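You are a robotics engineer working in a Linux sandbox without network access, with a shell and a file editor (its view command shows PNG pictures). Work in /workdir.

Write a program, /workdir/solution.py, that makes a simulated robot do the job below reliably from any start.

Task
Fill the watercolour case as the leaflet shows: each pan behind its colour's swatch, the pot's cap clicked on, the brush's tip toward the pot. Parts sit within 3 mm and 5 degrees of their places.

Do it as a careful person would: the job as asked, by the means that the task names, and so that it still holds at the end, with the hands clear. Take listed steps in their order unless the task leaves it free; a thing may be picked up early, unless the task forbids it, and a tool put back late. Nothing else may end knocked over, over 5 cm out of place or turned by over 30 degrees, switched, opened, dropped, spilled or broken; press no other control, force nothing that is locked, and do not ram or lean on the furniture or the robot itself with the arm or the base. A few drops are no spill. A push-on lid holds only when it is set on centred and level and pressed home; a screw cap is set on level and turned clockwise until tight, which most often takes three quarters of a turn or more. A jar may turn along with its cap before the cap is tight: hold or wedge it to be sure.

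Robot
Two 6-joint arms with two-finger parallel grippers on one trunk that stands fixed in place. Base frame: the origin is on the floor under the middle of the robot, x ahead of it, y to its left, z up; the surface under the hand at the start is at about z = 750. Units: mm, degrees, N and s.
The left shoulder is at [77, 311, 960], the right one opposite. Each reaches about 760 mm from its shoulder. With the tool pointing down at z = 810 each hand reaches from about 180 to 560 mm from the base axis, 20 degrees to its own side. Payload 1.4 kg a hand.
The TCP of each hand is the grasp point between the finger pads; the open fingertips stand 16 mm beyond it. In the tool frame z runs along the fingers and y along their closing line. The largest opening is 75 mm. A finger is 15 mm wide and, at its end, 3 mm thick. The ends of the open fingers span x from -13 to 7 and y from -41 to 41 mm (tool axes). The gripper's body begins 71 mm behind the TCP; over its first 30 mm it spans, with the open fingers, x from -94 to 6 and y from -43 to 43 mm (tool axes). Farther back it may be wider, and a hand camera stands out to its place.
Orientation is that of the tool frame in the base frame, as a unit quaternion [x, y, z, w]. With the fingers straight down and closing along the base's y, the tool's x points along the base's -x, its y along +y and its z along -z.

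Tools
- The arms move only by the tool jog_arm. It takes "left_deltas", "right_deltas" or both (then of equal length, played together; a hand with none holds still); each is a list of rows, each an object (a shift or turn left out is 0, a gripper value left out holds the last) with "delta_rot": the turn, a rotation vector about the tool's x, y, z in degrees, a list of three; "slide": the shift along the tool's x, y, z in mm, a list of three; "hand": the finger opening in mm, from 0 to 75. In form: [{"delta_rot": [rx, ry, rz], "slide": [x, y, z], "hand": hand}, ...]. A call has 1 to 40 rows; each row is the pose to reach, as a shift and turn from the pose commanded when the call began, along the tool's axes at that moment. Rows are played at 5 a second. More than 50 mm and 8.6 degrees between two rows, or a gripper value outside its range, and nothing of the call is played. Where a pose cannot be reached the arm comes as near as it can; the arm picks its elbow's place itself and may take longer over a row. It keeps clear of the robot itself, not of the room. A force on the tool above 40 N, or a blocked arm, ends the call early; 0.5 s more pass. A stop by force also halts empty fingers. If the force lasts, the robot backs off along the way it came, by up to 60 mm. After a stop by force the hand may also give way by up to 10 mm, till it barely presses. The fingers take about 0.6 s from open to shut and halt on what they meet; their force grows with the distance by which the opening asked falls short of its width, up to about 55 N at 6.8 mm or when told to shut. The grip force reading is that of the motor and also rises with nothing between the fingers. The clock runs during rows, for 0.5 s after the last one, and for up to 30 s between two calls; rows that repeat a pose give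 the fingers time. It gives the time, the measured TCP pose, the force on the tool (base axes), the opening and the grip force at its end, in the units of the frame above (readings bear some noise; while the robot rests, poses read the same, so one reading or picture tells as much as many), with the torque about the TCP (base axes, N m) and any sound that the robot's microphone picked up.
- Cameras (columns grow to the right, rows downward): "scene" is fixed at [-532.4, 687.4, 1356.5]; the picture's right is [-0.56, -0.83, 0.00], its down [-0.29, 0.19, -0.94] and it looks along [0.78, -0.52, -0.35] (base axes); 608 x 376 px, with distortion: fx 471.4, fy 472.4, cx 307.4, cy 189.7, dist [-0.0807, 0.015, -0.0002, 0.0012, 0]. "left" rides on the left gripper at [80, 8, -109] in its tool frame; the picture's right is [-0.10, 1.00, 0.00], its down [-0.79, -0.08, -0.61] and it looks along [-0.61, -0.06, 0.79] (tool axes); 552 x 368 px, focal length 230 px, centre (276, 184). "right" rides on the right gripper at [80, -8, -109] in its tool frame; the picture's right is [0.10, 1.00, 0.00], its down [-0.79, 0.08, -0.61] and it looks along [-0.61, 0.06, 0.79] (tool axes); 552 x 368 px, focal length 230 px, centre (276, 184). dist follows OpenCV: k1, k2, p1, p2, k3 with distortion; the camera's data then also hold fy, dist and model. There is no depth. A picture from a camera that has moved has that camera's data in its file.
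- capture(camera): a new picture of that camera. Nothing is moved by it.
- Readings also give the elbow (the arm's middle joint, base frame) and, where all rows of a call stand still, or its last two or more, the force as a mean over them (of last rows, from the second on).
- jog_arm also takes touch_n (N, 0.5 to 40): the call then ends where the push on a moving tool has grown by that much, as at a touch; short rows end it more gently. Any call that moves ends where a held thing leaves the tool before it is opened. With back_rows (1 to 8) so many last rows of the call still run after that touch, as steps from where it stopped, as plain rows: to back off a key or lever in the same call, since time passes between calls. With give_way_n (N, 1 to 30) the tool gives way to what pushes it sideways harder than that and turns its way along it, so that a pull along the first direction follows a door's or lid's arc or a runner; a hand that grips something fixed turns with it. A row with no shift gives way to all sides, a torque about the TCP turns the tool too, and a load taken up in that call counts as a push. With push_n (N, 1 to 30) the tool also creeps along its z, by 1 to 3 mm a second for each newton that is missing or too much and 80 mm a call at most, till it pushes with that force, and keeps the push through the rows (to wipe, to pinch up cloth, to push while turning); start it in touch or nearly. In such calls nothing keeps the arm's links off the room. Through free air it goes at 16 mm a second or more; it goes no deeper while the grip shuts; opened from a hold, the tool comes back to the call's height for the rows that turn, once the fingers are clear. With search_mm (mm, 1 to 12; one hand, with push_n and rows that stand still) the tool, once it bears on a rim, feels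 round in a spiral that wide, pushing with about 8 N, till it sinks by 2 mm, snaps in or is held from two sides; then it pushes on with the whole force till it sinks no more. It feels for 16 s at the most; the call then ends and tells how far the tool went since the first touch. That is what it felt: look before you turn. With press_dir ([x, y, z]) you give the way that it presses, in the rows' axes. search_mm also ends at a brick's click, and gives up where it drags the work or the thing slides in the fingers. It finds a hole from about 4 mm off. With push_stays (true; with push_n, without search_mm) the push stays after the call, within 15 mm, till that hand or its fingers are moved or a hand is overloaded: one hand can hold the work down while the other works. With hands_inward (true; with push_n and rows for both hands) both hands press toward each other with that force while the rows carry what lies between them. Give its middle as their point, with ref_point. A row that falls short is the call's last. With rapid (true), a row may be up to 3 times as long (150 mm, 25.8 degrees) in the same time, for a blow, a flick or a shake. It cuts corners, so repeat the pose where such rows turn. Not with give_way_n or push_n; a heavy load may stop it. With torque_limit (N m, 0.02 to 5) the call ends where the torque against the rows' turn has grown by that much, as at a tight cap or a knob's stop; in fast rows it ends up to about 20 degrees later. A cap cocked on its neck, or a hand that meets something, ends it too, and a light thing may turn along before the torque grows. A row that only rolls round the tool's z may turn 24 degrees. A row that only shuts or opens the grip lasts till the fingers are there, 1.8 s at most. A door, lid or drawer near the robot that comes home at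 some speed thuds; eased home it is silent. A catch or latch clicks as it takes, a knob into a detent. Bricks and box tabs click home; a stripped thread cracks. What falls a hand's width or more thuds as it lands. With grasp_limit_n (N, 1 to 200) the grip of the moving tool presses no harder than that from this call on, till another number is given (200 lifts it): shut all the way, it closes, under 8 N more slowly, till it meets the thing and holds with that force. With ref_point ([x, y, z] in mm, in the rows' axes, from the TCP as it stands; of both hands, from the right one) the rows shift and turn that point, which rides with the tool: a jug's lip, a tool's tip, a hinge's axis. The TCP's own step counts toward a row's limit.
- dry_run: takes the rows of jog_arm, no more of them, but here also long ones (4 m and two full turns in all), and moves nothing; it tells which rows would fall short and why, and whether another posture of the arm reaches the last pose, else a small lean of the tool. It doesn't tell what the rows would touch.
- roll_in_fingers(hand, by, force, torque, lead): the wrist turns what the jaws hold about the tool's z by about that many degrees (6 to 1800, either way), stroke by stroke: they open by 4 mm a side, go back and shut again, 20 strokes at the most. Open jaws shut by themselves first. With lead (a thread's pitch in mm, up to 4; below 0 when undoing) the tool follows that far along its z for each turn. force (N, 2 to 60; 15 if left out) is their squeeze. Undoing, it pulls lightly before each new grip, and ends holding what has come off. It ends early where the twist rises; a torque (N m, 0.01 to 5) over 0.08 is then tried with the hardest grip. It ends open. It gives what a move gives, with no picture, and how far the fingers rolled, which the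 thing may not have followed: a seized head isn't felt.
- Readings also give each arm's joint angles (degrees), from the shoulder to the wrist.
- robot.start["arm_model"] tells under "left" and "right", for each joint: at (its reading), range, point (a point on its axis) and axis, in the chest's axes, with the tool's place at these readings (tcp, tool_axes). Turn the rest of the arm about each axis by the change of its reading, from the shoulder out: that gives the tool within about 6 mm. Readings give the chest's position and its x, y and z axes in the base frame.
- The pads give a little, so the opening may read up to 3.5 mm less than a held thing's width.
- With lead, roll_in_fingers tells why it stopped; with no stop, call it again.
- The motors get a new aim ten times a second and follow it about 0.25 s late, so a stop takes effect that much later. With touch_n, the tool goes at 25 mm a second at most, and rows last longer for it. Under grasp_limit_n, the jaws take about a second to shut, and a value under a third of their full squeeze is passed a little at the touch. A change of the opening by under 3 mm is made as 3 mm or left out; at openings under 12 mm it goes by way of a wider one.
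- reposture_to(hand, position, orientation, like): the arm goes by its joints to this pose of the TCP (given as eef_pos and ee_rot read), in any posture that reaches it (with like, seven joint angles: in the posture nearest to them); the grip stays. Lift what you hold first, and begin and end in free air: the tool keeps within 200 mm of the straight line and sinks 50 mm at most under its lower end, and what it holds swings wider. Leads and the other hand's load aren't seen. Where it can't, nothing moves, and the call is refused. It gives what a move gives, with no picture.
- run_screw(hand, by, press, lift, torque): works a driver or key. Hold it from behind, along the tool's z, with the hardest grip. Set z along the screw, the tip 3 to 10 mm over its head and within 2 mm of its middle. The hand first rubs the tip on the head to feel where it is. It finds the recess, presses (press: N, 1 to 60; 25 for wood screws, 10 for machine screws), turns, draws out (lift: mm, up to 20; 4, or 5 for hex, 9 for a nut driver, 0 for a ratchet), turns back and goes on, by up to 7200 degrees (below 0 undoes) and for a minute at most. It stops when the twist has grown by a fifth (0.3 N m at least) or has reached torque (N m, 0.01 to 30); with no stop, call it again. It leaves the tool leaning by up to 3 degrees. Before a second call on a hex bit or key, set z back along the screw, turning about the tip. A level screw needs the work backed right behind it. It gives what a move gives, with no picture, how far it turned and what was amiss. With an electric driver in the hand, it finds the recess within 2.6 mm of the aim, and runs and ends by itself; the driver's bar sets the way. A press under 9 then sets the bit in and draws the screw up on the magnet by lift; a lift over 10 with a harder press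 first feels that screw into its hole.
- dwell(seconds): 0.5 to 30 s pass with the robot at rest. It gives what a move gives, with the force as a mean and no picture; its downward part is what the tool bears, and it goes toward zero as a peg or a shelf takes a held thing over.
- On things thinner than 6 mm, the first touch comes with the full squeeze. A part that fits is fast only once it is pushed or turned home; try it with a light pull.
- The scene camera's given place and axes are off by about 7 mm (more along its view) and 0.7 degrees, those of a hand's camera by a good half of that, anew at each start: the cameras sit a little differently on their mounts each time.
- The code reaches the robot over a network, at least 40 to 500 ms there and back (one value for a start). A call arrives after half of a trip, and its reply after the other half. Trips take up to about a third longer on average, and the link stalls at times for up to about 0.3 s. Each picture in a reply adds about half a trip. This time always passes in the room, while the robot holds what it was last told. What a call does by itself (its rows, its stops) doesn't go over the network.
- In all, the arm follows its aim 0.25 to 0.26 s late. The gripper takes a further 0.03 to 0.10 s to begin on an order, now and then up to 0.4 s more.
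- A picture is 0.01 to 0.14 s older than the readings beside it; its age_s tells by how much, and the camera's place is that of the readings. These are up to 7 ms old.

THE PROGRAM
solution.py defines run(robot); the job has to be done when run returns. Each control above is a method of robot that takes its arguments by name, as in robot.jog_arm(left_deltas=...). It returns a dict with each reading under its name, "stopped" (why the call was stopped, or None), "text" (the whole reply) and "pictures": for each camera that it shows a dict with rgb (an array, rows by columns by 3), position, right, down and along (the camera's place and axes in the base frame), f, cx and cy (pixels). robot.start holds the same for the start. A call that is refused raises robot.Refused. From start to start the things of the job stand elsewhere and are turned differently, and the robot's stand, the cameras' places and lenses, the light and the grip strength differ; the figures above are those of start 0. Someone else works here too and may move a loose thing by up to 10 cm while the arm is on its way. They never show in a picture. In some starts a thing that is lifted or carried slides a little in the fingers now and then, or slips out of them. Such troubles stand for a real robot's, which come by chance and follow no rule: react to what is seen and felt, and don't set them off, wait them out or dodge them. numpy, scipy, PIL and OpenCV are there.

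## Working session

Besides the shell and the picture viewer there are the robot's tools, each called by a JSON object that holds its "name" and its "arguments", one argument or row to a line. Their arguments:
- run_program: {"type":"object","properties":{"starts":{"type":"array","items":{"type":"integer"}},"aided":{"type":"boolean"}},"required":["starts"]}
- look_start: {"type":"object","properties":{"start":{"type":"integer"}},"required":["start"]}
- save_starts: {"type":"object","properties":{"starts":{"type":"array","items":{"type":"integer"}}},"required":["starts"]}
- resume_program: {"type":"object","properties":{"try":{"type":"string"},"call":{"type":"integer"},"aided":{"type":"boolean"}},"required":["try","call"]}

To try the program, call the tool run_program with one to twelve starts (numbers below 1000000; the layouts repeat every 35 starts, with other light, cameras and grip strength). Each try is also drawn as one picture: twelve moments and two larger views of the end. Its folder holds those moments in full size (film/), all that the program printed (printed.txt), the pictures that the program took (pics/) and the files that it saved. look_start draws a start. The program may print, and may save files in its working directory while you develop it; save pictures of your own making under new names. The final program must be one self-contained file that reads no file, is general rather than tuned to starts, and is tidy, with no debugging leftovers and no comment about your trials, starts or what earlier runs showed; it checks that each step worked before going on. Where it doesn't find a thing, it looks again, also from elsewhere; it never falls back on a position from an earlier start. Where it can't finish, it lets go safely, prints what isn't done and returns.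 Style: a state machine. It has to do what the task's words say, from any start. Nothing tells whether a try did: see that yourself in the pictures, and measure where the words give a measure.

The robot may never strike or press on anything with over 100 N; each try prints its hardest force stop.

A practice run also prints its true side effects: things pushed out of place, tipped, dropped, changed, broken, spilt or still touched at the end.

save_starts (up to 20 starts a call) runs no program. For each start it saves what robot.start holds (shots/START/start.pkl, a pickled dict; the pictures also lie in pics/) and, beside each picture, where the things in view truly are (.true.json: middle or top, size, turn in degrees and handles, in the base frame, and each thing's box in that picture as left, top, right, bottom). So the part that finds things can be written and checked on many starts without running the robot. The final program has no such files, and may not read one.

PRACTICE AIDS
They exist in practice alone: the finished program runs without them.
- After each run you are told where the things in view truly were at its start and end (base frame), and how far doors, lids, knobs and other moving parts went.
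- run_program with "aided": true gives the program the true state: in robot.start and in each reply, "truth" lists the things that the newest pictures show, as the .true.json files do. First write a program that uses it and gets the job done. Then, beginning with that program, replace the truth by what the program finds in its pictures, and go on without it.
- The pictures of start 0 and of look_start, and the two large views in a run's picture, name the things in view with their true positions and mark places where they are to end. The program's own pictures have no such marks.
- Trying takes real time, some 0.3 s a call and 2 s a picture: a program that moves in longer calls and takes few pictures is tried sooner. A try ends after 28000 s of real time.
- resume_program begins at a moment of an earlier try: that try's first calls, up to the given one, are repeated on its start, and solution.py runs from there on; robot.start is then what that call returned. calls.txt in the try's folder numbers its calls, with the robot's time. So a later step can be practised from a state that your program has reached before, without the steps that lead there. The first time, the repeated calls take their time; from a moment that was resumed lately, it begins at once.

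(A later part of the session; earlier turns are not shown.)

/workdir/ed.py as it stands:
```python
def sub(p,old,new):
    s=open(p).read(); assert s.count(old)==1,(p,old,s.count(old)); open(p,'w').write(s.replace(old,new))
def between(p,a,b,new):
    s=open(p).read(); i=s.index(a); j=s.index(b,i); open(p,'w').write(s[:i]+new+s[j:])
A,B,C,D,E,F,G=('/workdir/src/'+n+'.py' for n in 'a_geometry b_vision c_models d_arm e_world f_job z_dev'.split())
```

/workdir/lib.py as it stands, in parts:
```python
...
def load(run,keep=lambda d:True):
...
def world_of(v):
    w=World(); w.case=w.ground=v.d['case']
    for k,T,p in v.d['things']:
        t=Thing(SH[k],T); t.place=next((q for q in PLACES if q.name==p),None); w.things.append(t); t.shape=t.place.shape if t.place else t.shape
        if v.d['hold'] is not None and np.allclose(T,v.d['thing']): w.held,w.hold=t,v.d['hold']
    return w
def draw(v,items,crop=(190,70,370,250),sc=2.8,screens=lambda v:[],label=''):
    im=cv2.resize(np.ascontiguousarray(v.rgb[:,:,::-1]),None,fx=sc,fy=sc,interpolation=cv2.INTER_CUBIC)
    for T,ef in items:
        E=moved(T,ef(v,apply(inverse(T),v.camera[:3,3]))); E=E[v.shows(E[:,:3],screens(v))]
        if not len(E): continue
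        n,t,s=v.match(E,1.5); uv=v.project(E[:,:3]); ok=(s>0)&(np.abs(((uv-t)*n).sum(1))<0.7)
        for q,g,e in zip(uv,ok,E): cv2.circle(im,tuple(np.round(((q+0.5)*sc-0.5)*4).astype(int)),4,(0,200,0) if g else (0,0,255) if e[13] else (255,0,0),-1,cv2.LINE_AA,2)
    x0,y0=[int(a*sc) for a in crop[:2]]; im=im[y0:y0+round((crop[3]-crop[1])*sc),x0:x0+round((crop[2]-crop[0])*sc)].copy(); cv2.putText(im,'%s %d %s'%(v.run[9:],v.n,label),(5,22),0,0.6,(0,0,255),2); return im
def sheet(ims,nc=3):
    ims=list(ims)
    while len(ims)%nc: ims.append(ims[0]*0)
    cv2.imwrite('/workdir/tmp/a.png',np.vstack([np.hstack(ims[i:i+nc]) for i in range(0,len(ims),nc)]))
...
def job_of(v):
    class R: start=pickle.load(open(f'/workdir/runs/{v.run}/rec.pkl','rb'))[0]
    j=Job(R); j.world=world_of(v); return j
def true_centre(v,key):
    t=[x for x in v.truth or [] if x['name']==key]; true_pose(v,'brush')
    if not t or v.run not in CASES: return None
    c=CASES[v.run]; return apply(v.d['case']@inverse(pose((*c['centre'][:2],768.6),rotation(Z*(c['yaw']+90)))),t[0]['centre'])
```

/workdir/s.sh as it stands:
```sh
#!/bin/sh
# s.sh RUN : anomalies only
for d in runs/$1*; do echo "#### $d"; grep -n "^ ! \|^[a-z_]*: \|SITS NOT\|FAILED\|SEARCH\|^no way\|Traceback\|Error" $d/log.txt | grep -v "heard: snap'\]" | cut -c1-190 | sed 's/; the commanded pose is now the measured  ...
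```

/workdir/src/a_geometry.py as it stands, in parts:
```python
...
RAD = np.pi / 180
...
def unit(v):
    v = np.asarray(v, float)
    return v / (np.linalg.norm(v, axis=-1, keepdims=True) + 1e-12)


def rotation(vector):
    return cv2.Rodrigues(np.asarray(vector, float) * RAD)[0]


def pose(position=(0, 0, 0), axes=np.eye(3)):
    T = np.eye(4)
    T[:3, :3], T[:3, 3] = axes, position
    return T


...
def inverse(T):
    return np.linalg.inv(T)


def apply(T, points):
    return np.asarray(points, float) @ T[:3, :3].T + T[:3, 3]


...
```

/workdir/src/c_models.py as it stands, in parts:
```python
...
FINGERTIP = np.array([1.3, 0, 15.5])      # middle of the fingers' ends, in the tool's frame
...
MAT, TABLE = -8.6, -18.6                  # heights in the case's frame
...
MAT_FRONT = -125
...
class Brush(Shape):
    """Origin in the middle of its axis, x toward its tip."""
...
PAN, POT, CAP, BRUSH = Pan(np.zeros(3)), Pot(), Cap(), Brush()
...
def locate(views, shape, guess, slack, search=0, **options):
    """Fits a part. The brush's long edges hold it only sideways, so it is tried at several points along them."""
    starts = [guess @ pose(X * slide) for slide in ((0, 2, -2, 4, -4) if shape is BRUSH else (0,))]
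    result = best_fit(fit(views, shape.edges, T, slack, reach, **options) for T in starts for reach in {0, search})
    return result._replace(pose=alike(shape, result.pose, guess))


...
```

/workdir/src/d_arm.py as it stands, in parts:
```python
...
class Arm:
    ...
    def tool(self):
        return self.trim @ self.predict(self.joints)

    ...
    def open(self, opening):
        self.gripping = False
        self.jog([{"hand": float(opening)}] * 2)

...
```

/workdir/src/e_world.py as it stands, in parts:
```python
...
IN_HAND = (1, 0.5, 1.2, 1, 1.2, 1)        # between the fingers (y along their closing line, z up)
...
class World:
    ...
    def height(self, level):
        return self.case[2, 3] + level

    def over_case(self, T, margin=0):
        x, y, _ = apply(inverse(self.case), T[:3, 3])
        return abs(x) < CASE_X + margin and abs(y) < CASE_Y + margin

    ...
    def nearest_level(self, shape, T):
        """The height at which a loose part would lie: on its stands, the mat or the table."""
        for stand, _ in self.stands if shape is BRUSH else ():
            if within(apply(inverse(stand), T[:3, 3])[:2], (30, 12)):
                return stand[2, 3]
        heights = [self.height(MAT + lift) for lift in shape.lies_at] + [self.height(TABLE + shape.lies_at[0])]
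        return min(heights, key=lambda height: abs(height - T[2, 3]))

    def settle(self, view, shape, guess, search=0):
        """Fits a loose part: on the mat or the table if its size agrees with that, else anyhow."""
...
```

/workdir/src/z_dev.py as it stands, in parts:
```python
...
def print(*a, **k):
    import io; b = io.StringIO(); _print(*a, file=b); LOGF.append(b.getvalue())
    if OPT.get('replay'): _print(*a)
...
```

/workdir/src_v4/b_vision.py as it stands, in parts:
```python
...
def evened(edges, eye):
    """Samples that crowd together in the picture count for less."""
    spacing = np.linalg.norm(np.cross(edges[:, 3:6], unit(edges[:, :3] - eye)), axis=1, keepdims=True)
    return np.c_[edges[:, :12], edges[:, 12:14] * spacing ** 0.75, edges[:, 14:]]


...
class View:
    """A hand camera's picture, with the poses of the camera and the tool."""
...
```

```bash
cd /workdir && for s in 202 208; do d=$(ls -d runs/031*$s); echo "#### $s"; awk '/== PLAN brush/{f=1} f' $d/log.txt | cut -c1-165 | head -90; done
```

```text
#### 202
== PLAN brush left cost 4.8 pitch 30 open 24  -40.0 32.0 40.0 cpu 4.1
== PICK brush #503 t 900.3
   #507 none q0.82 s0.09 reloc [100.4 256.7 8.2 -90.3] t0 q0.94/0.61 fz7.2 miss [0.5 1.4 48.1] err[0.4 -0.3 -1.2] TILT90
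   #509 none q0.76 s0.01 reloc [100.0 255.1 8.4 -90.3] t0 q0.78/0.54 fz8.7 miss [-0.6 0.0 15.2] err[0.0 -1.9 -1.0] TILT90
   #511 none q1.00 s0.00 reloc [99.9 255.0 8.5 -90.4] t0 q0.72/0.49 fz8.2 miss [0.0 0.0 -0.4] err[-0.1 -2.0 -0.9] TILT90
   #513 none q0.00 s0.00 hold [-1.6 0.2 0.1] q0.77/0.52 w 8.8 err[0.4 -3.5 -2.4] TILT90
== PUT brush #514 t 929.3
   #516 A1.3 q0.87 s0.38 hold [-1.5 0.3 0.1] q0.82/0.55 at [1.0 -0.7 21.6 0.2 -0.3 -0.2] err[1.1 -3.1 -0.4] TILT91
   #518 A0.9 q0.88 s0.32 hold [-1.5 0.2 0.1] q0.85/0.55 at [0.1 0.5 13.6 0.0 0.0 0.2] err[1.0 -3.0 -0.4] TILT91
   #520 A0.7 q0.87 s0.25 hold [-4.0 0.2 -0.7] q0.59/0.41 at [2.1 -3.1 2.6 0.6 -0.4 0.6] err[1.3 -5.5 -0.4] TILT91
put: the part does not show between the fingers
== RECOVER brush #522 t 943.6
   #525 A1.8 q0.93 s0.65
== PUT brush #525 t 952.4
   #527 A1.2 q0.88 s0.38 hold [-1.7 0.4 -0.2] q0.78/0.53 at [1.4 3.4 21.6 -0.3 0.0 0.6] err[1.2 -4.0 -0.4] TILT91
   #529 A2.7 q0.86 s0.30 hold [-1.6 0.4 -0.2] q0.83/0.54 at [0.5 3.0 9.6 0.1 0.1 0.2] err[1.4 -3.5 -0.4] TILT91
   #531 A1.1 q0.89 s0.31 hold [-1.6 0.4 -0.2] q0.83/0.54 at [2.5 0.9 15.0 -0.4 -0.2 0.2] err[1.5 -3.5 0.0] TILT90
   #533 A0.4 q0.85 s0.30 hold [-1.6 0.4 -0.2] q0.80/0.51 at [-1.5 -0.3 10.4 0.0 0.1 -0.1] err[1.5 -3.9 -0.6] TILT91
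   #535 A1.1 q0.88 s0.32 hold [-1.6 0.4 -0.2] q0.86/0.56 at [0.3 -1.8 15.8 -0.3 -0.1 0.0] err[1.4 -3.3 -0.2] TILT91
   #537 A0.7 q0.88 s0.32 hold [-1.6 0.4 -0.3] q0.77/0.50 at [-0.6 -1.2 12.8 -0.1 0.1 -0.1] err[1.4 -3.7 -0.2] TILT91
   #539 A0.1 q0.86 s0.24 hold [1.9 -0.5 -0.2] q0.52/0.37 at [-0.3 2.9 2.2 0.2 0.0 -0.1] err[0.6 0.4 0.2] TILT91
put: the part does not show between the fingers
== RECOVER brush #541 t 980.7
== SET_ASIDE brush #542 t 984.5
   #549 A0.8 q0.86 s0.31 reloc [-159.1 100.7 -12.8 -90.3] t0 q0.85/0.51 fz-11.0 err[-1.1 -3.3 -0.2] TILT89
== PLAN brush right cost 2.2 pitch 4 open 24  -19.0 0.0 40.0 cpu 11.1
== PICK brush #549 t 996.9
   #553 A1.7 q0.96 s0.19 reloc [-159.2 104.4 -13.2 -90.2] t0 q0.86/0.37 fz-13.8 miss [-3.9 0.0 45.1] err[-1.2 0.4 -0.6] TILT89
   #555 A2.1 q0.91 s0.13 reloc [-159.5 104.4 -13.1 -90.2] t0 q0.51/0.28 fz-13.2 miss [-1.9 0.6 16.2] err[-1.5 0.4 -0.5] TILT89
   #557 none q0.90 s0.09 RELOC FAILED [-159.5 104.4 -13.1 -90.2] t0 q0.51/0.28 fz-13.6 miss [-0.1 -0.3 1.5] err[-1.5 0.4 -0.5] TILT89
pick: the part has gone
== RECOVER brush #557 t 1027.5
== SEARCH brush #558 t 1030.6
   #562 A0.8 q0.83 s0.53
 ! searched brush [-162 110 -3 0 0 -90] true ([412.0, 4.0, 756.0], -179.0, 89) err[-3.8 6.4 9.6] TILT89
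== PLAN brush right cost 1.5 pitch 4 open 24  -19.0 7.999999999999998 40.0 cpu 3.8
== PICK brush #562 t 1043.9
   #566 A1.4 q0.95 s0.22 reloc [-158.9 104.9 -13.2 -90.0] t0 q0.96/0.37 fz-14.6 miss [2.2 1.2 54.7] err[-0.9 0.9 -0.6] TILT89
   #568 A0.6 q0.93 s0.15 reloc [-159.1 105.0 -13.2 -90.1] t0 q0.79/0.31 fz-13.9 miss [0.8 -0.5 16.6] err[-1.1 1.0 -0.6] TILT89
   #570 A1.2 q0.95 s0.13 reloc [-159.2 104.3 -13.1 -89.9] t0 q0.49/0.26 fz-13.0 miss [0.4 -1.1 4.2] err[-1.2 0.3 -0.5] TILT89
   #572 A0.7 q0.96 s0.13 reloc [-159.3 104.3 -13.1 -89.9] t0 q0.47/0.24 fz-13.6 miss [0.5 -1.1 4.3] err[-1.3 0.3 -0.5] TILT89
   #574 A0.8 q0.95 s0.12 RELOC FAILED [-159.3 104.3 -13.1 -89.9] t0 q0.47/0.24 fz-13.8 miss [0.7 -1.0 4.2] err[-1.3 0.3 -0.5] TILT89
pick: the part has gone
== RECOVER brush #574 t 1071.6
== SEARCH brush #575 t 1074.9
   #579 A0.6 q0.89 s0.55
 ! searched brush [-158 104 -13 0 0 -90] true ([412.0, 4.0, 756.0], -179.0, 89) err[0.0 -0.3 -0.4] TILT89
== PLAN brush right cost 2.4 pitch 4 open 24  -19.0 0.0 40.0 cpu 9.3
== PICK brush #579 t 1088.1
   #583 A1.8 q0.95 s0.21 reloc [-159.1 104.5 -13.1 -90.1] t0 q0.89/0.40 fz-13.6 miss [-1.6 6.8 50.8] err[-1.1 0.5 -0.5] TILT89
   #585 A2.0 q0.91 s0.13 reloc [-159.5 104.3 -13.0 -90.1] t0 q0.49/0.28 fz-12.9 miss [-2.5 0.5 13.9] err[-1.5 0.3 -0.4] TILT89
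   #587 none q0.91 s0.10 RELOC FAILED [-159.5 104.3 -13.0 -90.1] t0 q0.49/0.28 fz-12.9 miss [0.0 0.5 2.1] err[-1.5 0.3 -0.4] TILT89
pick: the part has gone
== RECOVER brush #587 t 1116.7
== SEARCH brush #588 t 1119.9
   #592 A0.7 q0.90 s0.57
   #594 A1.0 q0.91 s0.59
 ! searched brush [-163 105 -3 0 0 -90] true ([412.0, 4.0, 756.0], -179.0, 89) err[-5.1 0.7 9.6] TILT89
== PLAN brush right cost 1.4 pitch 4 open 24  -19.0 0.0 40.0 cpu 3.6
== PICK brush #594 t 1138.3
   #599 A1.4 q0.96 s0.20 reloc [-159.0 104.5 -13.1 -90.1] t0 q0.89/0.42 fz-12.5 miss [-1.9 -3.9 58.0] err[-1.0 0.5 -0.5] TILT89
   #601 A0.5 q0.91 s0.13 RELOC FAILED [-159.0 104.5 -13.1 -90.1] t0 q0.89/0.42 fz-12.9 miss [-0.5 0.4 15.0] err[-1.0 0.5 -0.5] TILT89
pick: the part has gone
== RECOVER brush #601 t 1160.0
== SEARCH brush #602 t 1163.1
   #606 A0.5 q0.84 s0.54
 ! searched brush [-158 104 -13 0 0 -90] true ([412.0, 4.0, 756.0], -179.0, 89) err[-0.1 -0.1 -0.4] TILT89
== PLAN brush right cost 2.4 pitch 4 open 24  -19.0 0.0 40.0 cpu 7.6
== PICK brush #606 t 1176.0
   #610 A1.4 q0.96 s0.19 reloc [-159.2 104.4 -13.1 -90.2] t0 q0.89/0.43 fz-14.8 miss [0.5 2.0 46.5] err[-1.2 0.4 -0.5] TILT89
   #612 A1.7 q0.91 s0.13 reloc [-159.5 104.5 -13.1 -90.2] t0 q0.47/0.26 fz-13.4 miss [-2.5 -0.9 15.7] err[-1.5 0.5 -0.5] TILT89
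   #614 none q0.93 s0.10 RELOC FAILED [-159.5 104.5 -13.1 -90.2] t0 q0.47/0.26 fz-13.2 miss [0.2 1.5 1.9] err[-1.5 0.5 -0.5] TILT89
pick: the part has gone
== RECOVER brush #614 t 1203.1
== SEARCH brush #615 t 1206.1
   #619 A0.6 q0.87 s0.54
 ! searched brush [-158 104 -13 0 0 -90] true ([412.0, 4.0, 756.0], -179.0, 89) err[0.0 -0.3 -0.4] TILT89
== PLAN brush right cost 2.3 pitch 4 open 24  -19.0 0.0 40.0 cpu 11.6
== PICK brush #619 t 1219.3
   #623 A1.5 q0.95 s0.20 reloc [-159.2 104.4 -13.1 -90.1] t0 q0.86/0.38 fz-13.8 miss [-1.3 3.7 43.8] err[-1.2 0.4 -0.5] TILT89
   #625 A2.0 q0.89 s0.13 reloc [-159.5 104.4 -13.1 -90.2] t0 q0.52/0.29 fz-13.1 miss [-2.1 1.3 15.5] err[-1.5 0.4 -0.5] TILT89
   #627 none q0.92 s0.10 RELOC FAILED [-159.5 104.4 -13.1 -90.2] t0 q0.52/0.29 fz-13.5 miss [-1.2 -0.1 1.7] err[-1.5 0.4 -0.5] TILT89
pick: the part has gone
== RECOVER brush #627 t 1250.4
== SEARCH brush #628 t 1253.5
   #632 A0.9 q0.89 s0.56
 ! searched brush [-163 109 -3 0 0 -90] true ([412.0, 4.0, 756.0], -179.0, 89) err[-4.7 4.7 9.6] TILT89
== PLAN brush right cost 1.5 pitch 4 open 24  -19.0 7.999999999999998 40.0 cpu 5.5
== PICK brush #632 t 1266.6
   #636 A1.7 q0.96 s0.21 reloc [-159.0 105.0 -13.2 -90.1] t0 q0.93/0.36 fz-14.3 miss [2.0 -3.1 55.0] err[-1.0 1.0 -0.6] TILT89
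#### 208
== PLAN brush right cost 4.3 pitch 30 open 24  2.0 40.0 7.999999999999998 cpu 8.4
== PICK brush #398 t 610.9
   #400 none q0.00 s0.00 reloc [101.2 259.5 12.3 -90.7] t0 q0.75/0.42 fz14.6 miss [-2.5 -2.6 45.1] err[1.2 1.5 2.9] TILT90
   #402 none q0.00 s0.00 reloc [98.8 258.1 15.3 -90.8] t0 q0.61/0.43 fz15.2 miss [-1.6 -1.8 11.7] err[-1.2 0.1 5.9] TILT90
   #404 none q0.00 s0.00 reloc [99.0 259.7 14.7 -90.7] t0 q0.61/0.42 fz14.8 miss [0.5 2.7 2.3] err[-1.0 1.7 5.3] TILT90
   #406 none q0.00 s0.00 reloc [98.7 259.3 14.8 -90.7] t0 q0.55/0.38 fz14.8 miss [0.5 0.9 0.6] err[-1.3 1.3 5.4] TILT90
   #408 none q0.00 s0.00 hold [-0.2 -0.2 0.2] q0.58/0.49 w 8.6 err[-1.1 1.2 4.3] TILT90
== PUT brush #409 t 635.5
   #411 A0.8 q0.85 s0.40 hold [-0.2 -0.3 0.1] q0.61/0.45 at [0.3 0.7 20.8 0.1 0.0 -0.4] err[-0.7 -2.8 1.8] TILT91
   #413 A1.2 q0.91 s0.38 hold [-0.2 -0.3 0.1] q0.67/0.48 at [-0.7 0.7 14.5 0.1 -0.1 0.2] err[-0.7 -2.9 2.5] TILT91
   #415 A0.3 q0.90 s0.37 hold [-0.2 -0.3 0.1] q0.66/0.47 at [-0.3 0.7 13.9 0.1 -0.1 0.3] err[-0.3 -2.8 1.9] TILT91
   #417 A0.4 q0.89 s0.36 hold [-0.2 -0.2 0.2] q0.70/0.51 at [-1.2 0.5 12.4 0.0 0.0 0.3] err[-0.2 -3.1 2.4] TILT91
   #419 A0.6 q0.90 s0.37 hold [-0.2 -0.3 0.1] q0.60/0.45 at [0.4 0.7 14.0 0.1 -0.3 0.3] err[-0.6 -2.8 2.0] TILT91
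   #421 A0.6 q0.90 s0.37 hold [-0.2 -0.3 0.1] q0.64/0.47 at [0.6 0.0 13.8 0.1 -0.3 0.3] err[-0.4 -2.5 1.8] TILT91
put: the part does not show between the fingers
== RECOVER brush #423 t 655.8
   #426 A0.4 q0.98 s0.70
== PUT brush #426 t 663.3
   #428 A1.3 q0.86 s0.41 hold [-0.1 -0.4 0.5] q0.67/0.47 at [-0.5 0.4 23.2 -0.4 -0.1 -0.2] err[-0.5 -3.1 2.2] TILT90
   #430 A1.0 q0.88 s0.36 hold [-0.1 -0.4 0.5] q0.58/0.44 at [0.2 -0.6 13.3 -0.4 -0.1 -0.1] err[-0.8 -2.1 2.3] TILT90
put: the part does not show between the fingers
== RECOVER brush #432 t 674.3
== SET_ASIDE brush #433 t 677.3
   #440 A0.9 q0.93 s0.11 reloc [-158.2 141.6 -13.0 -90.4] t0 q0.84/0.47 fz-11.1 err[-1.2 1.6 -0.4] TILT89
== PLAN brush right cost 1.9 pitch 4 open 24  -19.0 0.0 16.0 cpu 5.2
== PICK brush #440 t 688.4
   #442 A1.7 q0.94 s0.12 reloc [-157.2 130.0 -3.0 -90.0] t0 q0.82/0.38 fz-5.6 miss [9.6 -0.5 35.5] err[-0.2 -10.0 9.6] TILT89
   #444 A1.3 q0.93 s0.11 reloc [-157.7 128.2 -3.0 -90.0] t0 q0.82/0.34 fz-5.9 miss [2.3 -0.8 17.6] err[-0.7 -11.8 9.6] TILT89
   #446 none q0.95 s0.09 reloc [-157.8 126.9 -3.2 -89.9] t0 q0.68/0.26 fz-5.3 miss [0.3 0.5 -0.6] err[-0.8 -13.1 9.4] TILT89
pick: the fingers did not close on the part
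== RECOVER brush #447 t 703.4
== SEARCH brush #449 t 706.5
   #451 A0.8 q0.94 s0.60
 ! searched brush [-159 138 -3 0 0 -90] true ([364.0, -11.0, 756.0], -179.0, 89) err[-3.1 -1.6 9.6] TILT89
== PLAN brush right cost 1.0 pitch 4 open 24  -19.0 0.0 16.0 cpu 2.1
== PICK brush #451 t 709.7
   #453 A2.5 q0.96 s0.15 reloc [-156.8 130.3 -3.0 -90.3] t0 q0.85/0.41 fz-5.4 miss [4.6 0.3 47.4] err[-0.8 -9.7 9.6] TILT89
   #455 A1.1 q0.93 s0.10 reloc [-157.0 128.6 -3.0 -90.3] t0 q0.82/0.37 fz-5.7 miss [2.8 -1.9 16.7] err[-1.0 -11.4 9.6] TILT89
   #457 none q0.88 s0.08 reloc [-156.7 126.5 -3.3 -90.4] t0 q0.76/0.29 fz-6.0 miss [2.3 0.2 -0.3] err[-0.7 -13.5 9.3] TILT89
   #459 none q0.91 s0.09 reloc [-156.8 127.1 -3.2 -90.3] t0 q0.71/0.28 fz-4.5 miss [-0.8 -0.6 -1.6] err[-0.8 -12.9 9.4] TILT89
   #461 none q0.90 s0.08 reloc [-157.2 127.0 -3.2 -90.3] t0 q0.67/0.26 fz-4.9 miss [0.7 0.5 0.0] err[-1.2 -13.0 9.4] TILT89
pick: the fingers did not close on the part
== RECOVER brush #462 t 726.0
== SEARCH brush #464 t 729.0
   #466 A0.9 q0.96 s0.61
 ! searched brush [-154 139 -3 0 0 -90] true ([370.0, -11.0, 756.0], -180.0, 89) err[-4.0 -1.2 9.6] TILT89
== PLAN brush right cost 1.0 pitch 4 open 24  -19.0 0.0 16.0 cpu 1.6
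== PICK brush #466 t 732.9
   #468 A2.9 q0.97 s0.16 reloc [-150.5 129.9 -3.0 -89.8] t0 q0.82/0.39 fz-5.5 miss [6.4 -0.6 46.1] err[-0.5 -10.1 9.6] TILT89
   #470 A2.0 q0.91 s0.11 reloc [-151.2 128.3 -3.0 -89.7] t0 q0.82/0.34 fz-6.0 miss [2.4 -2.9 15.2] err[-1.2 -11.7 9.6] TILT89
   #472 none q0.91 s0.09 reloc [-150.7 126.5 -3.3 -89.7] t0 q0.76/0.29 fz-5.6 miss [3.2 0.8 1.2] err[-0.7 -13.5 9.3] TILT89
   #474 none q0.89 s0.09 reloc [-150.6 126.9 -3.3 -89.7] t0 q0.76/0.30 fz-4.9 miss [-0.8 -0.4 -1.0] err[-0.6 -13.1 9.3] TILT89
pick: the fingers did not close on the part
== RECOVER brush #475 t 747.7
== SEARCH brush #477 t 750.7
   #479 A0.6 q0.95 s0.58
 ! searched brush [-154 139 -3 0 0 -90] true ([370.0, -11.0, 756.0], -180.0, 89) err[-4.0 -0.6 9.6] TILT89
== PLAN brush right cost 1.0 pitch 4 open 24  -19.0 0.0 16.0 cpu 1.9
== PICK brush #479 t 755.0
   #481 A3.2 q0.96 s0.16 reloc [-150.1 129.8 -3.0 -89.9] t0 q0.82/0.42 fz-5.5 miss [5.1 -1.1 45.1] err[-0.1 -10.2 9.6] TILT89
   #483 A2.2 q0.94 s0.11 reloc [-150.7 128.0 -3.0 -90.0] t0 q0.82/0.35 fz-6.3 miss [4.3 -2.3 16.7] err[-0.7 -12.0 9.6] TILT89
   #485 none q0.89 s0.09 reloc [-150.5 127.1 -3.3 -90.0] t0 q0.78/0.31 fz-5.2 miss [0.4 0.2 1.3] err[-0.5 -12.9 9.3] TILT89
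pick: the fingers did not close on the part
== RECOVER brush #486 t 768.4
== SEARCH brush #488 t 771.5
   #490 A0.9 q0.95 s0.62
 ! searched brush [-153 138 -3 0 0 -90] true ([371.0, -11.0, 756.0], 180.0, 89) err[-3.6 -1.8 9.6] TILT89
== PLAN brush right cost 1.0 pitch 4 open 24  -19.0 0.0 16.0 cpu 1.9
== PICK brush #490 t 774.7
   #492 A2.5 q0.96 s0.16 reloc [-149.7 129.6 -3.0 -90.0] t0 q0.82/0.38 fz-5.5 miss [6.6 -0.4 47.0] err[-0.7 -10.4 9.6] TILT89
   #494 A1.5 q0.93 s0.11 reloc [-150.3 127.8 -3.0 -90.0] t0 q0.82/0.33 fz-5.7 miss [1.6 -1.5 15.6] err[-1.3 -12.2 9.6] TILT89
   #496 none q0.90 s0.09 reloc [-149.8 125.7 -3.2 -90.1] t0 q0.74/0.28 fz-5.8 miss [2.8 -1.0 1.7] err[-0.8 -14.3 9.4] TILT89
   #498 none q0.90 s0.10 reloc [-149.5 126.4 -3.2 -90.0] t0 q0.72/0.29 fz-4.8 miss [-0.1 0.1 0.5] err[-0.5 -13.6 9.4] TILT89
pick: the fingers did not close on the part
== RECOVER brush #499 t 789.0
== SEARCH brush #501 t 792.0
   #503 A0.9 q0.96 s0.61
 ! searched brush [-140 139 -3 0 0 -90] true ([384.0, -11.0, 756.0], 1.0, 89) err[-3.9 -1.3 9.6] TILT89
== PLAN brush right cost 1.2 pitch 4 open 24  -19.0 7.999999999999998 16.0 cpu 1.4
== PICK brush #503 t 795.9
   #505 A2.1 q0.95 s0.18 reloc [-137.8 130.0 -3.0 -89.5] t0 q0.82/0.36 fz-5.2 miss [5.4 -1.8 46.5] err[-1.8 -10.0 9.6] TILT89
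   #507 A1.4 q0.95 s0.14 reloc [-138.0 128.1 -3.0 -89.4] t0 q0.82/0.33 fz-5.9 miss [2.9 -1.0 16.0] err[-2.0 -11.9 9.6] TILT89
   #509 A0.6 q0.91 s0.12 reloc [-138.1 126.9 -3.0 -89.4] t0 q0.60/0.24 fz-4.5 miss [0.4 0.8 1.2] err[-2.1 -13.1 9.6] TILT89
pick: the fingers did not close on the part
== RECOVER brush #510 t 807.8
== SEARCH brush #512 t 810.6
   #514 A0.5 q0.95 s0.59
 ! searched brush [-139 139 -3 0 0 -91] true ([386.0, -11.0, 756.0], 0.0, 89) err[-4.5 -0.6 9.6] TILT89
== PLAN brush right cost 1.2 pitch 4 open 24  -19.0 7.999999999999998 16.0 cpu 1.8
== PICK brush #514 t 815.1
```

```bash
cd /workdir && cat > tmp/t22.py <<'EOF'
exec(open('/workdir/lib.py').read())
ims=[]
for run,ns in (('031_start202',(520,522,557)),('031_start208',(421,423,446))):
    V=load(run,lambda d: d['n'] in ns)
    for n,v in V.items():
        w=world_of(v); T=v.tool@w.hold if w.held else v.d['thing']
        print(n,[ (x['centre'],x['tilt']) for x in v.truth if x['name']=='mop brush'])
        ims.append(draw(v,[(T,BRUSH.edges)],crop=(170,0,390,290),sc=2.2,screens=View.hand))
sheet(ims,3)
EOF
OMP_NUM_THREADS=1 python tmp/t22.py
```

```text
520 [([641.0, -106.0, 789.0], 91)]
522 [([639.0, -106.0, 788.0], 90)]
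557 [([412.0, 4.0, 756.0], 89)]
421 [([591.0, -157.0, 798.0], 91)]
423 [([590.0, -157.0, 787.0], 91)]
446 [([363.0, -11.0, 756.0], 89)]
```

View /workdir/tmp/a.png

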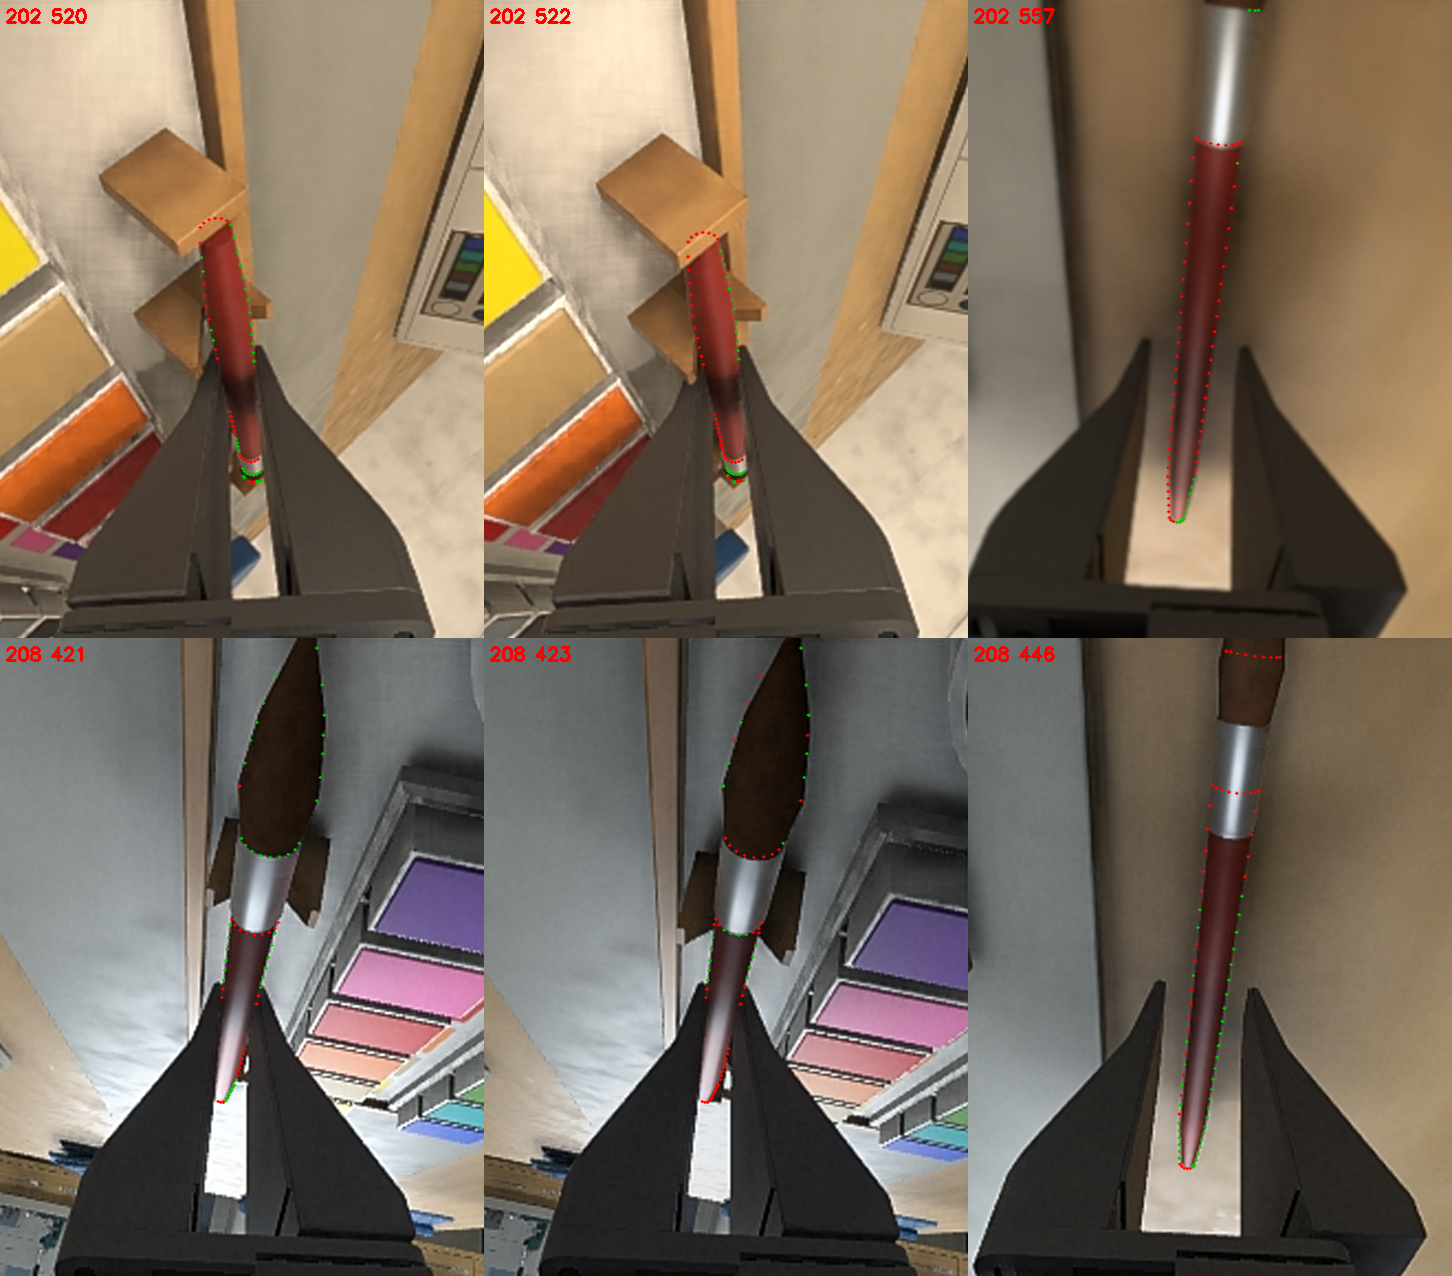

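```bash
cd /workdir && cat > tmp/e2.py <<'EOF'
from ed import *
sub(E,'''        heights = [self.height(MAT + lift) for lift in shape.lies_at] + [self.height(TABLE + shape.lies_at[0])]
        return min(heights, key=lambda height: abs(height - T[2, 3]))
''','''        on_mat = apply(inverse(self.ground), T[:3, 3])[0] > MAT_FRONT - 15
        levels = [TABLE + shape.lies_at[0]] + [MAT + lift for lift in shape.lies_at if on_mat]
        return min(map(self.height, levels), key=lambda height: abs(height - T[2, 3]))
''')
EOF
PYTHONPATH=. python tmp/e2.py
cat > tmp/t23.py <<'EOF'
exec(open('/workdir/lib.py').read())
old=Brush.edges
def mk(gain,even):
    def edges(self,view,eye):
        e=old(self,view,eye).copy(); red=np.abs(e[:,9:12]-unit(self.off_red)).sum(1)<1e-6
        e[red,9:12]*=gain
        return evened(e,eye) if even else e
    return edges
runs=sys.argv[1:]
for run in runs:
    V=load(run,lambda d: d['place']=='brush' and d['state'] in ('pick','put'))
    keep=list(V.items())[:30]
    for name,ef in (('old',old),('g2',mk(2,0)),('ev',mk(1,1)),('g2ev',mk(2,1))):
        Brush.edges=ef; R={'hold':[],'stand':[],'table':[]}
        for n,v in keep:
            j=job_of(v); w=j.world; tc=true_centre(v,'mop brush')
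            if tc is None: continue
            w.stands=[(T,s) for T,s in zip(v.d['stands'],BRUSH.stands)]
            if w.held:
                if abs(tc[2]-w.height(17.4))<7 and w.over_case(pose(tc)): continue
                j.thing=w.held; j.first_hold=j.slipped_hold=w.hold; q=[]
                r=locate([v],BRUSH,v.tool@w.hold,IN_HAND,reaches=(4,3,2,2),pivot=v.tool@pose(FINGERTIP-4*Z,rotation(Y*np.arctan2(v.tool[2,0],v.tool[2,2])/RAD)))
                if v.anchored: R['hold'].append((r.quality,(r.pose[:3,3]-tc)[1]))
            else:
                r=w.settle(v,BRUSH,v.d['thing'],12); R['table' if tc[2]<w.height(0) else 'stand'].append((r.quality,(r.pose[:3,3]-tc)[1]))
        print(run[4:],'%5s'%name,*['%s n%d q%.2f/%.2f e%.1f/%.1f'%(k,len(a),np.mean(a,0)[0],np.min(a,0)[0],np.mean(a,0)[1],np.abs(a).max(0)[1]) for k,a in R.items() if a],sep=' | ')
EOF
(OMP_NUM_THREADS=1 python tmp/t23.py 031_start202 031_start212 031_start193 030_start173 031_start200> tmp/o1.txt &  OMP_NUM_THREADS=1 python tmp/t23.py 031_start208 031_start197 030_start167 031_start211 031_start192 > tmp/o2.txt; wait); cat tmp/o1.txt tmp/o2.txt
```

```text
start202 |   old | hold n8 q0.82/0.74 e-3.7/5.0 | stand n3 q0.81/0.72 e-1.4/2.0 | table n14 q0.63/0.37 e0.5/1.1
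start202 |    g2 | hold n8 q0.92/0.86 e-3.7/5.2 | stand n3 q0.94/0.90 e-2.2/2.7 | table n14 q0.95/0.90 e0.7/1.1
start202 |    ev | hold n8 q0.83/0.73 e-3.8/4.7 | stand n3 q0.83/0.76 e-1.3/1.9 | table n14 q0.63/0.33 e0.5/1.1
start202 |  g2ev | hold n8 q0.94/0.90 e-3.8/4.7 | stand n3 q0.95/0.91 e-1.8/2.4 | table n14 q0.95/0.91 e0.8/1.2
start212 |   old | hold n3 q0.80/0.75 e-1.9/2.4 | stand n3 q0.84/0.69 e3.7/4.6
start212 |    g2 | hold n3 q0.96/0.91 e-1.9/2.4 | stand n3 q0.98/0.97 e3.0/4.0
start212 |    ev | hold n3 q0.80/0.76 e-1.5/1.7 | stand n3 q0.86/0.77 e3.7/4.5
start212 |  g2ev | hold n3 q0.97/0.95 e-2.4/3.1 | stand n3 q0.95/0.92 e3.3/4.1
start193 |   old | hold n2 q0.88/0.88 e-0.6/1.4 | stand n5 q0.76/0.63 e-0.2/1.4
start193 |    g2 | hold n2 q0.94/0.93 e-0.7/1.5 | stand n5 q0.92/0.84 e-0.8/1.6
start193 |    ev | hold n2 q0.89/0.86 e-1.4/2.9 | stand n5 q0.80/0.70 e-0.1/1.6
start193 |  g2ev | hold n2 q0.95/0.94 e-1.4/2.9 | stand n5 q0.94/0.88 e-0.5/1.3
start173 |   old | hold n5 q0.78/0.67 e1.3/2.4 | stand n7 q0.79/0.57 e2.9/5.0
start173 |    g2 | hold n5 q0.90/0.83 e1.3/2.5 | stand n7 q0.93/0.78 e2.7/4.9
start173 |    ev | hold n5 q0.77/0.67 e1.3/2.5 | stand n7 q0.75/0.40 e3.1/5.0
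start173 |  g2ev | hold n5 q0.89/0.80 e1.3/2.5 | stand n7 q0.92/0.75 e2.8/4.9
start200 |   old | hold n3 q0.60/0.53 e-0.4/0.6 | stand n4 q0.77/0.69 e1.4/2.0
start200 |    g2 | hold n3 q0.74/0.70 e-0.5/0.6 | stand n4 q0.86/0.85 e1.1/1.7
start200 |    ev | hold n3 q0.61/0.55 e-0.4/0.5 | stand n4 q0.77/0.69 e1.4/2.0
start200 |  g2ev | hold n3 q0.75/0.72 e-0.4/0.6 | stand n4 q0.86/0.84 e1.2/1.8
start208 |   old | hold n8 q0.65/0.60 e-1.8/2.1 | stand n4 q0.63/0.55 e2.2/2.7 | table n15 q0.88/0.76 e0.1/0.5
start208 |    g2 | hold n8 q0.80/0.74 e-2.7/3.1 | stand n4 q0.84/0.81 e3.6/5.9 | table n15 q0.96/0.93 e0.1/0.6
start208 |    ev | hold n8 q0.63/0.59 e-2.8/3.1 | stand n4 q0.62/0.55 e1.4/2.3 | table n15 q0.86/0.65 e0.0/0.6
start208 |  g2ev | hold n8 q0.77/0.74 e-2.7/3.1 | stand n4 q0.84/0.79 e1.8/2.3 | table n15 q0.97/0.94 e0.1/0.7
start197 |   old | hold n3 q0.83/0.81 e-1.6/2.0 | stand n3 q0.83/0.75 e-1.9/2.0
start197 |    g2 | hold n3 q0.90/0.89 e-1.7/2.1 | stand n3 q0.89/0.86 e-2.3/2.5
start197 |    ev | hold n3 q0.81/0.78 e-1.7/2.1 | stand n3 q0.81/0.73 e-1.9/2.1
start197 |  g2ev | hold n3 q0.94/0.93 e-1.7/2.1 | stand n3 q0.89/0.86 e-2.3/2.4
start167 |   old | hold n17 q0.87/0.77 e-4.0/6.3 | stand n7 q0.90/0.73 e-0.2/1.8
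start167 |    g2 | hold n17 q0.96/0.90 e-3.7/5.1 | stand n7 q0.98/0.95 e-0.6/2.2
start167 |    ev | hold n17 q0.87/0.77 e-4.2/5.3 | stand n7 q0.92/0.79 e-0.4/1.7
start167 |  g2ev | hold n17 q0.98/0.95 e-4.7/6.6 | stand n7 q0.98/0.96 e-0.6/2.0
start211 |   old | hold n17 q0.64/0.52 e-3.0/4.3 | stand n3 q0.80/0.70 e-0.3/1.2 | table n5 q0.75/0.63 e-3.5/3.6
start211 |    g2 | hold n17 q0.79/0.72 e-2.1/4.2 | stand n3 q0.90/0.88 e1.3/1.6 | table n5 q0.90/0.90 e-3.3/3.7
start211 |    ev | hold n17 q0.63/0.51 e-2.1/4.2 | stand n3 q0.80/0.72 e0.1/0.7 | table n5 q0.76/0.64 e-3.4/3.6
start211 |  g2ev | hold n17 q0.81/0.69 e-1.5/4.1 | stand n3 q0.92/0.89 e1.5/1.9 | table n5 q0.89/0.88 e-3.4/3.7
start192 |   old | hold n6 q0.72/0.66 e-0.3/0.7 | stand n4 q0.85/0.79 e1.9/2.4
start192 |    g2 | hold n6 q0.82/0.81 e-0.3/0.7 | stand n4 q0.95/0.93 e1.7/2.2
start192 |    ev | hold n6 q0.70/0.63 e-0.3/0.6 | stand n4 q0.85/0.79 e1.9/2.4
start192 |  g2ev | hold n6 q0.80/0.77 e-0.3/0.7 | stand n4 q0.95/0.92 e1.7/2.2
```

```bash
cd /workdir && for s in 211; do d=$(ls -d runs/031*$s); echo "#### $s"; awk '/== PLAN brush/{f=1} f' $d/log.txt | cut -c1-165 | head -70; done; ./s.sh 031 | grep -v "searched brush\|RELOC FAILED\|SEARCH brush\|pick: the"
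```

```text
#### 211
== PLAN brush left cost 1.5 pitch 4 open 24  -19.0 32.0 48.0 cpu 3.1
== PICK brush #457 t 692.5
   #461 none q0.79 s0.03 reloc [100.1 258.7 8.7 -90.3] t0 q0.86/0.58 fz8.0 miss [1.3 -1.4 46.0] err[0.1 0.7 -0.7] TILT90
   #463 none q1.00 s0.01 reloc [99.6 257.5 8.8 -90.2] t0 q0.82/0.54 fz8.2 miss [-2.0 -0.7 16.5] err[-0.4 -0.5 -0.6] TILT90
   #465 none q0.00 s0.00 reloc [99.1 256.8 8.9 -90.1] t0 q0.70/0.48 fz8.5 miss [-0.3 0.1 0.3] err[-0.9 -1.2 -0.5] TILT90
   #467 none q0.00 s0.00 hold [-0.4 0.3 -0.2] q0.77/0.55 w 8.7 err[-0.8 -0.2 -0.5] TILT90
== PUT brush #468 t 717.2
   #470 A2.4 q0.85 s0.25 hold [-2.2 0.8 -0.7] q0.71/0.50 at [-0.4 -3.5 21.3 1.0 0.0 -0.3] err[0.5 -4.0 0.3] TILT90
   #472 A0.3 q0.88 s0.21 hold [-2.2 0.8 -0.6] q0.58/0.47 at [0.3 -0.4 13.4 0.4 -0.1 0.2] err[0.3 -3.9 -0.6] TILT89
put: the part does not show between the fingers
== RECOVER brush #474 t 727.5
   #477 A2.6 q0.93 s0.60
== PUT brush #477 t 735.3
   #479 A1.0 q0.84 s0.25 hold [0.0 1.9 -1.8] q0.77/0.54 at [1.7 2.0 21.0 0.7 -0.1 1.0] err[0.7 -1.6 0.0] TILT91
put: the part does not show between the fingers
== RECOVER brush #481 t 743.3
== SET_ASIDE brush #482 t 746.3
   #489 A1.9 q0.86 s0.26 reloc [-160.5 2.7 -13.0 -89.9] t0 q0.90/0.54 fz-11.5 err[-0.5 -3.3 -0.4] TILT89
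== PLAN brush left cost 1.9 pitch 4 open 24  -19.0 0.0 48.0 cpu 6.7
== PICK brush #489 t 757.4
   #491 A0.7 q0.84 s0.27 reloc [-160.4 2.9 -13.0 -90.0] t0 q0.89/0.54 fz-13.1 miss [3.3 0.1 47.8] err[-0.4 -3.1 -0.4] TILT89
   #493 A0.8 q0.83 s0.20 reloc [-161.1 2.5 -13.0 -89.7] t0 q0.83/0.51 fz-12.9 miss [-1.6 -0.6 17.1] err[-1.1 -3.5 -0.4] TILT89
   #495 A0.3 q0.80 s0.17 reloc [-161.3 2.4 -13.0 -89.6] t0 q0.63/0.42 fz-12.7 miss [-1.3 -1.8 1.4] err[-1.3 -3.6 -0.4] TILT89
   #497 A1.4 q0.80 s0.17 reloc [-161.3 2.6 -13.0 -89.5] t0 q0.64/0.43 fz-12.8 miss [-1.1 -1.8 1.4] err[-1.3 -3.4 -0.4] TILT89
   #499 A0.3 q0.81 s0.17 reloc [-161.3 2.5 -13.0 -89.6] t0 q0.75/0.47 fz-12.7 miss [-1.2 -1.8 1.4] err[-1.3 -3.5 -0.4] TILT89
   #501 A0.8 q0.82 s0.17 hold [-1.6 1.4 0.5] q0.76/0.53 w 9.0 err[-1.5 -2.8 -0.7] TILT89
== PUT brush #502 t 779.1
   #504 A2.6 q0.87 s0.26 hold [-1.6 1.5 0.4] q0.67/0.49 at [-2.2 -4.8 21.2 -0.2 0.2 -0.2] err[0.7 -4.3 0.2] TILT89
   #506 A0.9 q0.87 s0.21 hold [-1.6 1.5 0.4] q0.56/0.46 at [0.4 1.1 11.6 0.2 0.1 0.1] err[0.4 -3.5 -0.4] TILT89
   #508 A0.5 q0.85 s0.20 hold [-1.6 1.5 0.4] q0.56/0.47 at [0.4 1.1 11.5 0.4 0.3 0.1] err[0.4 -3.4 -0.5] TILT89
   #510 A1.1 q0.83 s0.20 hold [-1.6 1.5 0.4] q0.59/0.48 at [1.1 0.7 12.7 0.5 0.3 0.1] err[1.1 -3.8 -0.3] TILT89
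   #512 A0.1 q0.82 s0.20 hold [-1.6 1.5 0.4] q0.59/0.47 at [1.2 0.7 12.7 0.5 0.3 0.1] err[1.2 -3.8 -1.3] TILT89
   #514 A1.5 q0.82 s0.20 hold [-1.6 1.5 0.4] q0.56/0.46 at [0.5 1.3 11.9 0.6 0.4 0.2] err[0.6 -4.2 -1.1] TILT89
   #516 A0.8 q0.79 s0.16 hold [-1.3 2.5 -0.6] q0.56/0.45 at [3.0 1.1 5.4 1.1 -0.8 0.8] err[1.0 -3.5 -1.6] TILT91
   #518 A0.8 q0.81 s0.15 hold [-1.1 3.2 -1.2] q0.51/0.45 at [3.9 1.3 4.6 1.1 -1.5 0.9] err[1.9 -3.3 -1.4] TILT91
   #520 A1.0 q0.87 s0.21 hold [0.8 2.7 -0.7] q0.66/0.46 at [-5.0 -1.4 6.9 -1.0 1.6 -0.7] err[1.0 -1.8 -0.1] TILT90
   #522 A0.6 q0.87 s0.21 hold [0.8 2.7 -0.8] q0.69/0.50 at [-2.0 -3.9 11.1 -0.8 0.8 -0.2] err[0.9 -1.3 -0.9] TILT90
   #524 A1.8 q0.84 s0.21 hold [-1.1 3.1 -1.3] q0.65/0.47 at [-1.0 -6.2 11.7 -0.4 0.7 0.2] err[1.8 -3.7 -0.3] TILT90
   #526 A1.4 q0.84 s0.21 SLIP [0.5 -0.3 -3.6] q0.70/0.53 at [-3.0 -3.6 14.1 1.1 0.8 2.0] err[-1.1 -2.0 2.1] TILT89
   #528 A1.2 q0.87 s0.20 hold [0.8 2.7 -0.8] q0.72/0.51 at [-0.6 -2.3 8.5 -1.1 1.3 -1.3] err[1.4 -1.8 -0.5] TILT89
   #530 A2.8 q0.79 s0.17 hold [-1.2 3.2 -1.3] q0.58/0.44 at [4.1 -4.1 4.3 0.3 -0.1 0.1] err[1.9 -3.7 -1.7] TILT90
   #532 A0.8 q0.79 s0.15 hold [2.6 2.2 0.1] q0.67/0.46 at [1.2 0.8 0.9 -1.1 -0.7 -0.7] err[1.2 0.3 -1.1] TILT90
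   #534 A1.3 q0.80 s0.17 hold [-1.1 3.2 -1.2] q0.73/0.48 at [-0.4 -3.9 2.2 1.0 0.4 0.8] err[1.5 -3.4 -1.8] TILT91
== CHECK brush #538 t 827.9
   #543 A0.7 q0.92 s0.45 sits brush [0.2 0.3 0.0 0.0 0.0 -0.2] q0.85/0.44 seated 0.38 askew 0.40 err[0.3 0.3 0.0] TILT90
== REVIEW brush #543 t 842.7
   #545 A1.1 q0.95 s0.71
   #550 A2.3 q0.93 s0.65
== FINISH brush #550 t 859.5
The case is filled.
calls 552 pics 223 cpu 127 troubles 0
#### runs/031_start192
#### runs/031_start193
267:   #445 A1.2 q0.94 s0.50 SITS NOT brush [0.3 -1.1 2.6 0.0 -0.7 -0.6] q0.94/0.62 seated 0.62 askew 0.45 err[-1.1 0.2 2.6] TILT90
#### runs/031_start197
64:put: the part has slipped in the fingers
68:== SEARCH beige pan #100 t 185.3
70: ! searched beige pan [-162 49 -19 0 0 2] true ([408.0, -1.0, 759.0], -89.0, 0) err[-0.1 -0.2 0.0]
#### runs/031_start200
64:put: the case is not where it was
85:put: the case is not where it was
141:put: the case is not where it was
#### runs/031_start202
47:put: the part has slipped in the fingers
51:== SEARCH yellow pan #68 t 130.3
53: ! searched yellow pan [-157 103 -19 0 0 180] true ([413.0, 2.0, 759.0], -90.0, 0) err[0.2 0.8 0.0]
147:== SEARCH purple pan #238 t 429.7
149: ! searched purple pan [39 -206 -9 0 0 8] true ([609.0, -306.0, 769.0], -82.0, 0) err[-0.4 -0.1 0.0]
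308:put: the part does not show between the fingers
319:put: the part does not show between the fingers
#### runs/031_start208
255:put: the part does not show between the fingers
261:put: the part does not show between the fingers
#### runs/031_start211
117:put: the case is not where it was
121:== SEARCH pink pan #199 t 306.7
123: ! searched pink pan [-163 5 -19 0 0 168] true ([406.0, 6.0, 759.0], -102.0, 0) err[0.8 -0.9 0.0]
280:put: the part does not show between the fingers
285:put: the part does not show between the fingers
#### runs/031_start212
```

```bash
cd /workdir && cat > tmp/t22.py <<'EOF'
exec(open('/workdir/lib.py').read())
ims=[]
for run,ns in (('031_start211',(467,470,472,493,506,532)),):
    V=load(run,lambda d: d['n'] in ns)
    for n,v in V.items():
        w=world_of(v); T=v.tool@w.hold if w.held else v.d['thing']
        print(n,[ (x['centre'],x['tilt']) for x in v.truth if x['name']=='mop brush'])
        ims.append(draw(v,[(T,BRUSH.edges)],crop=(170,0,390,290),sc=2.2,screens=View.hand))
sheet(ims,3)
EOF
OMP_NUM_THREADS=1 python tmp/t22.py
```

```text
467 [([670.0, 257.0, 778.0], 90)]
470 [([639.0, -8.0, 807.0], 90)]
472 [([640.0, -5.0, 800.0], 89)]
493 [([410.0, 6.0, 756.0], 89)]
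506 [([640.0, -4.0, 798.0], 89)]
532 [([640.0, -8.0, 788.0], 90)]
```

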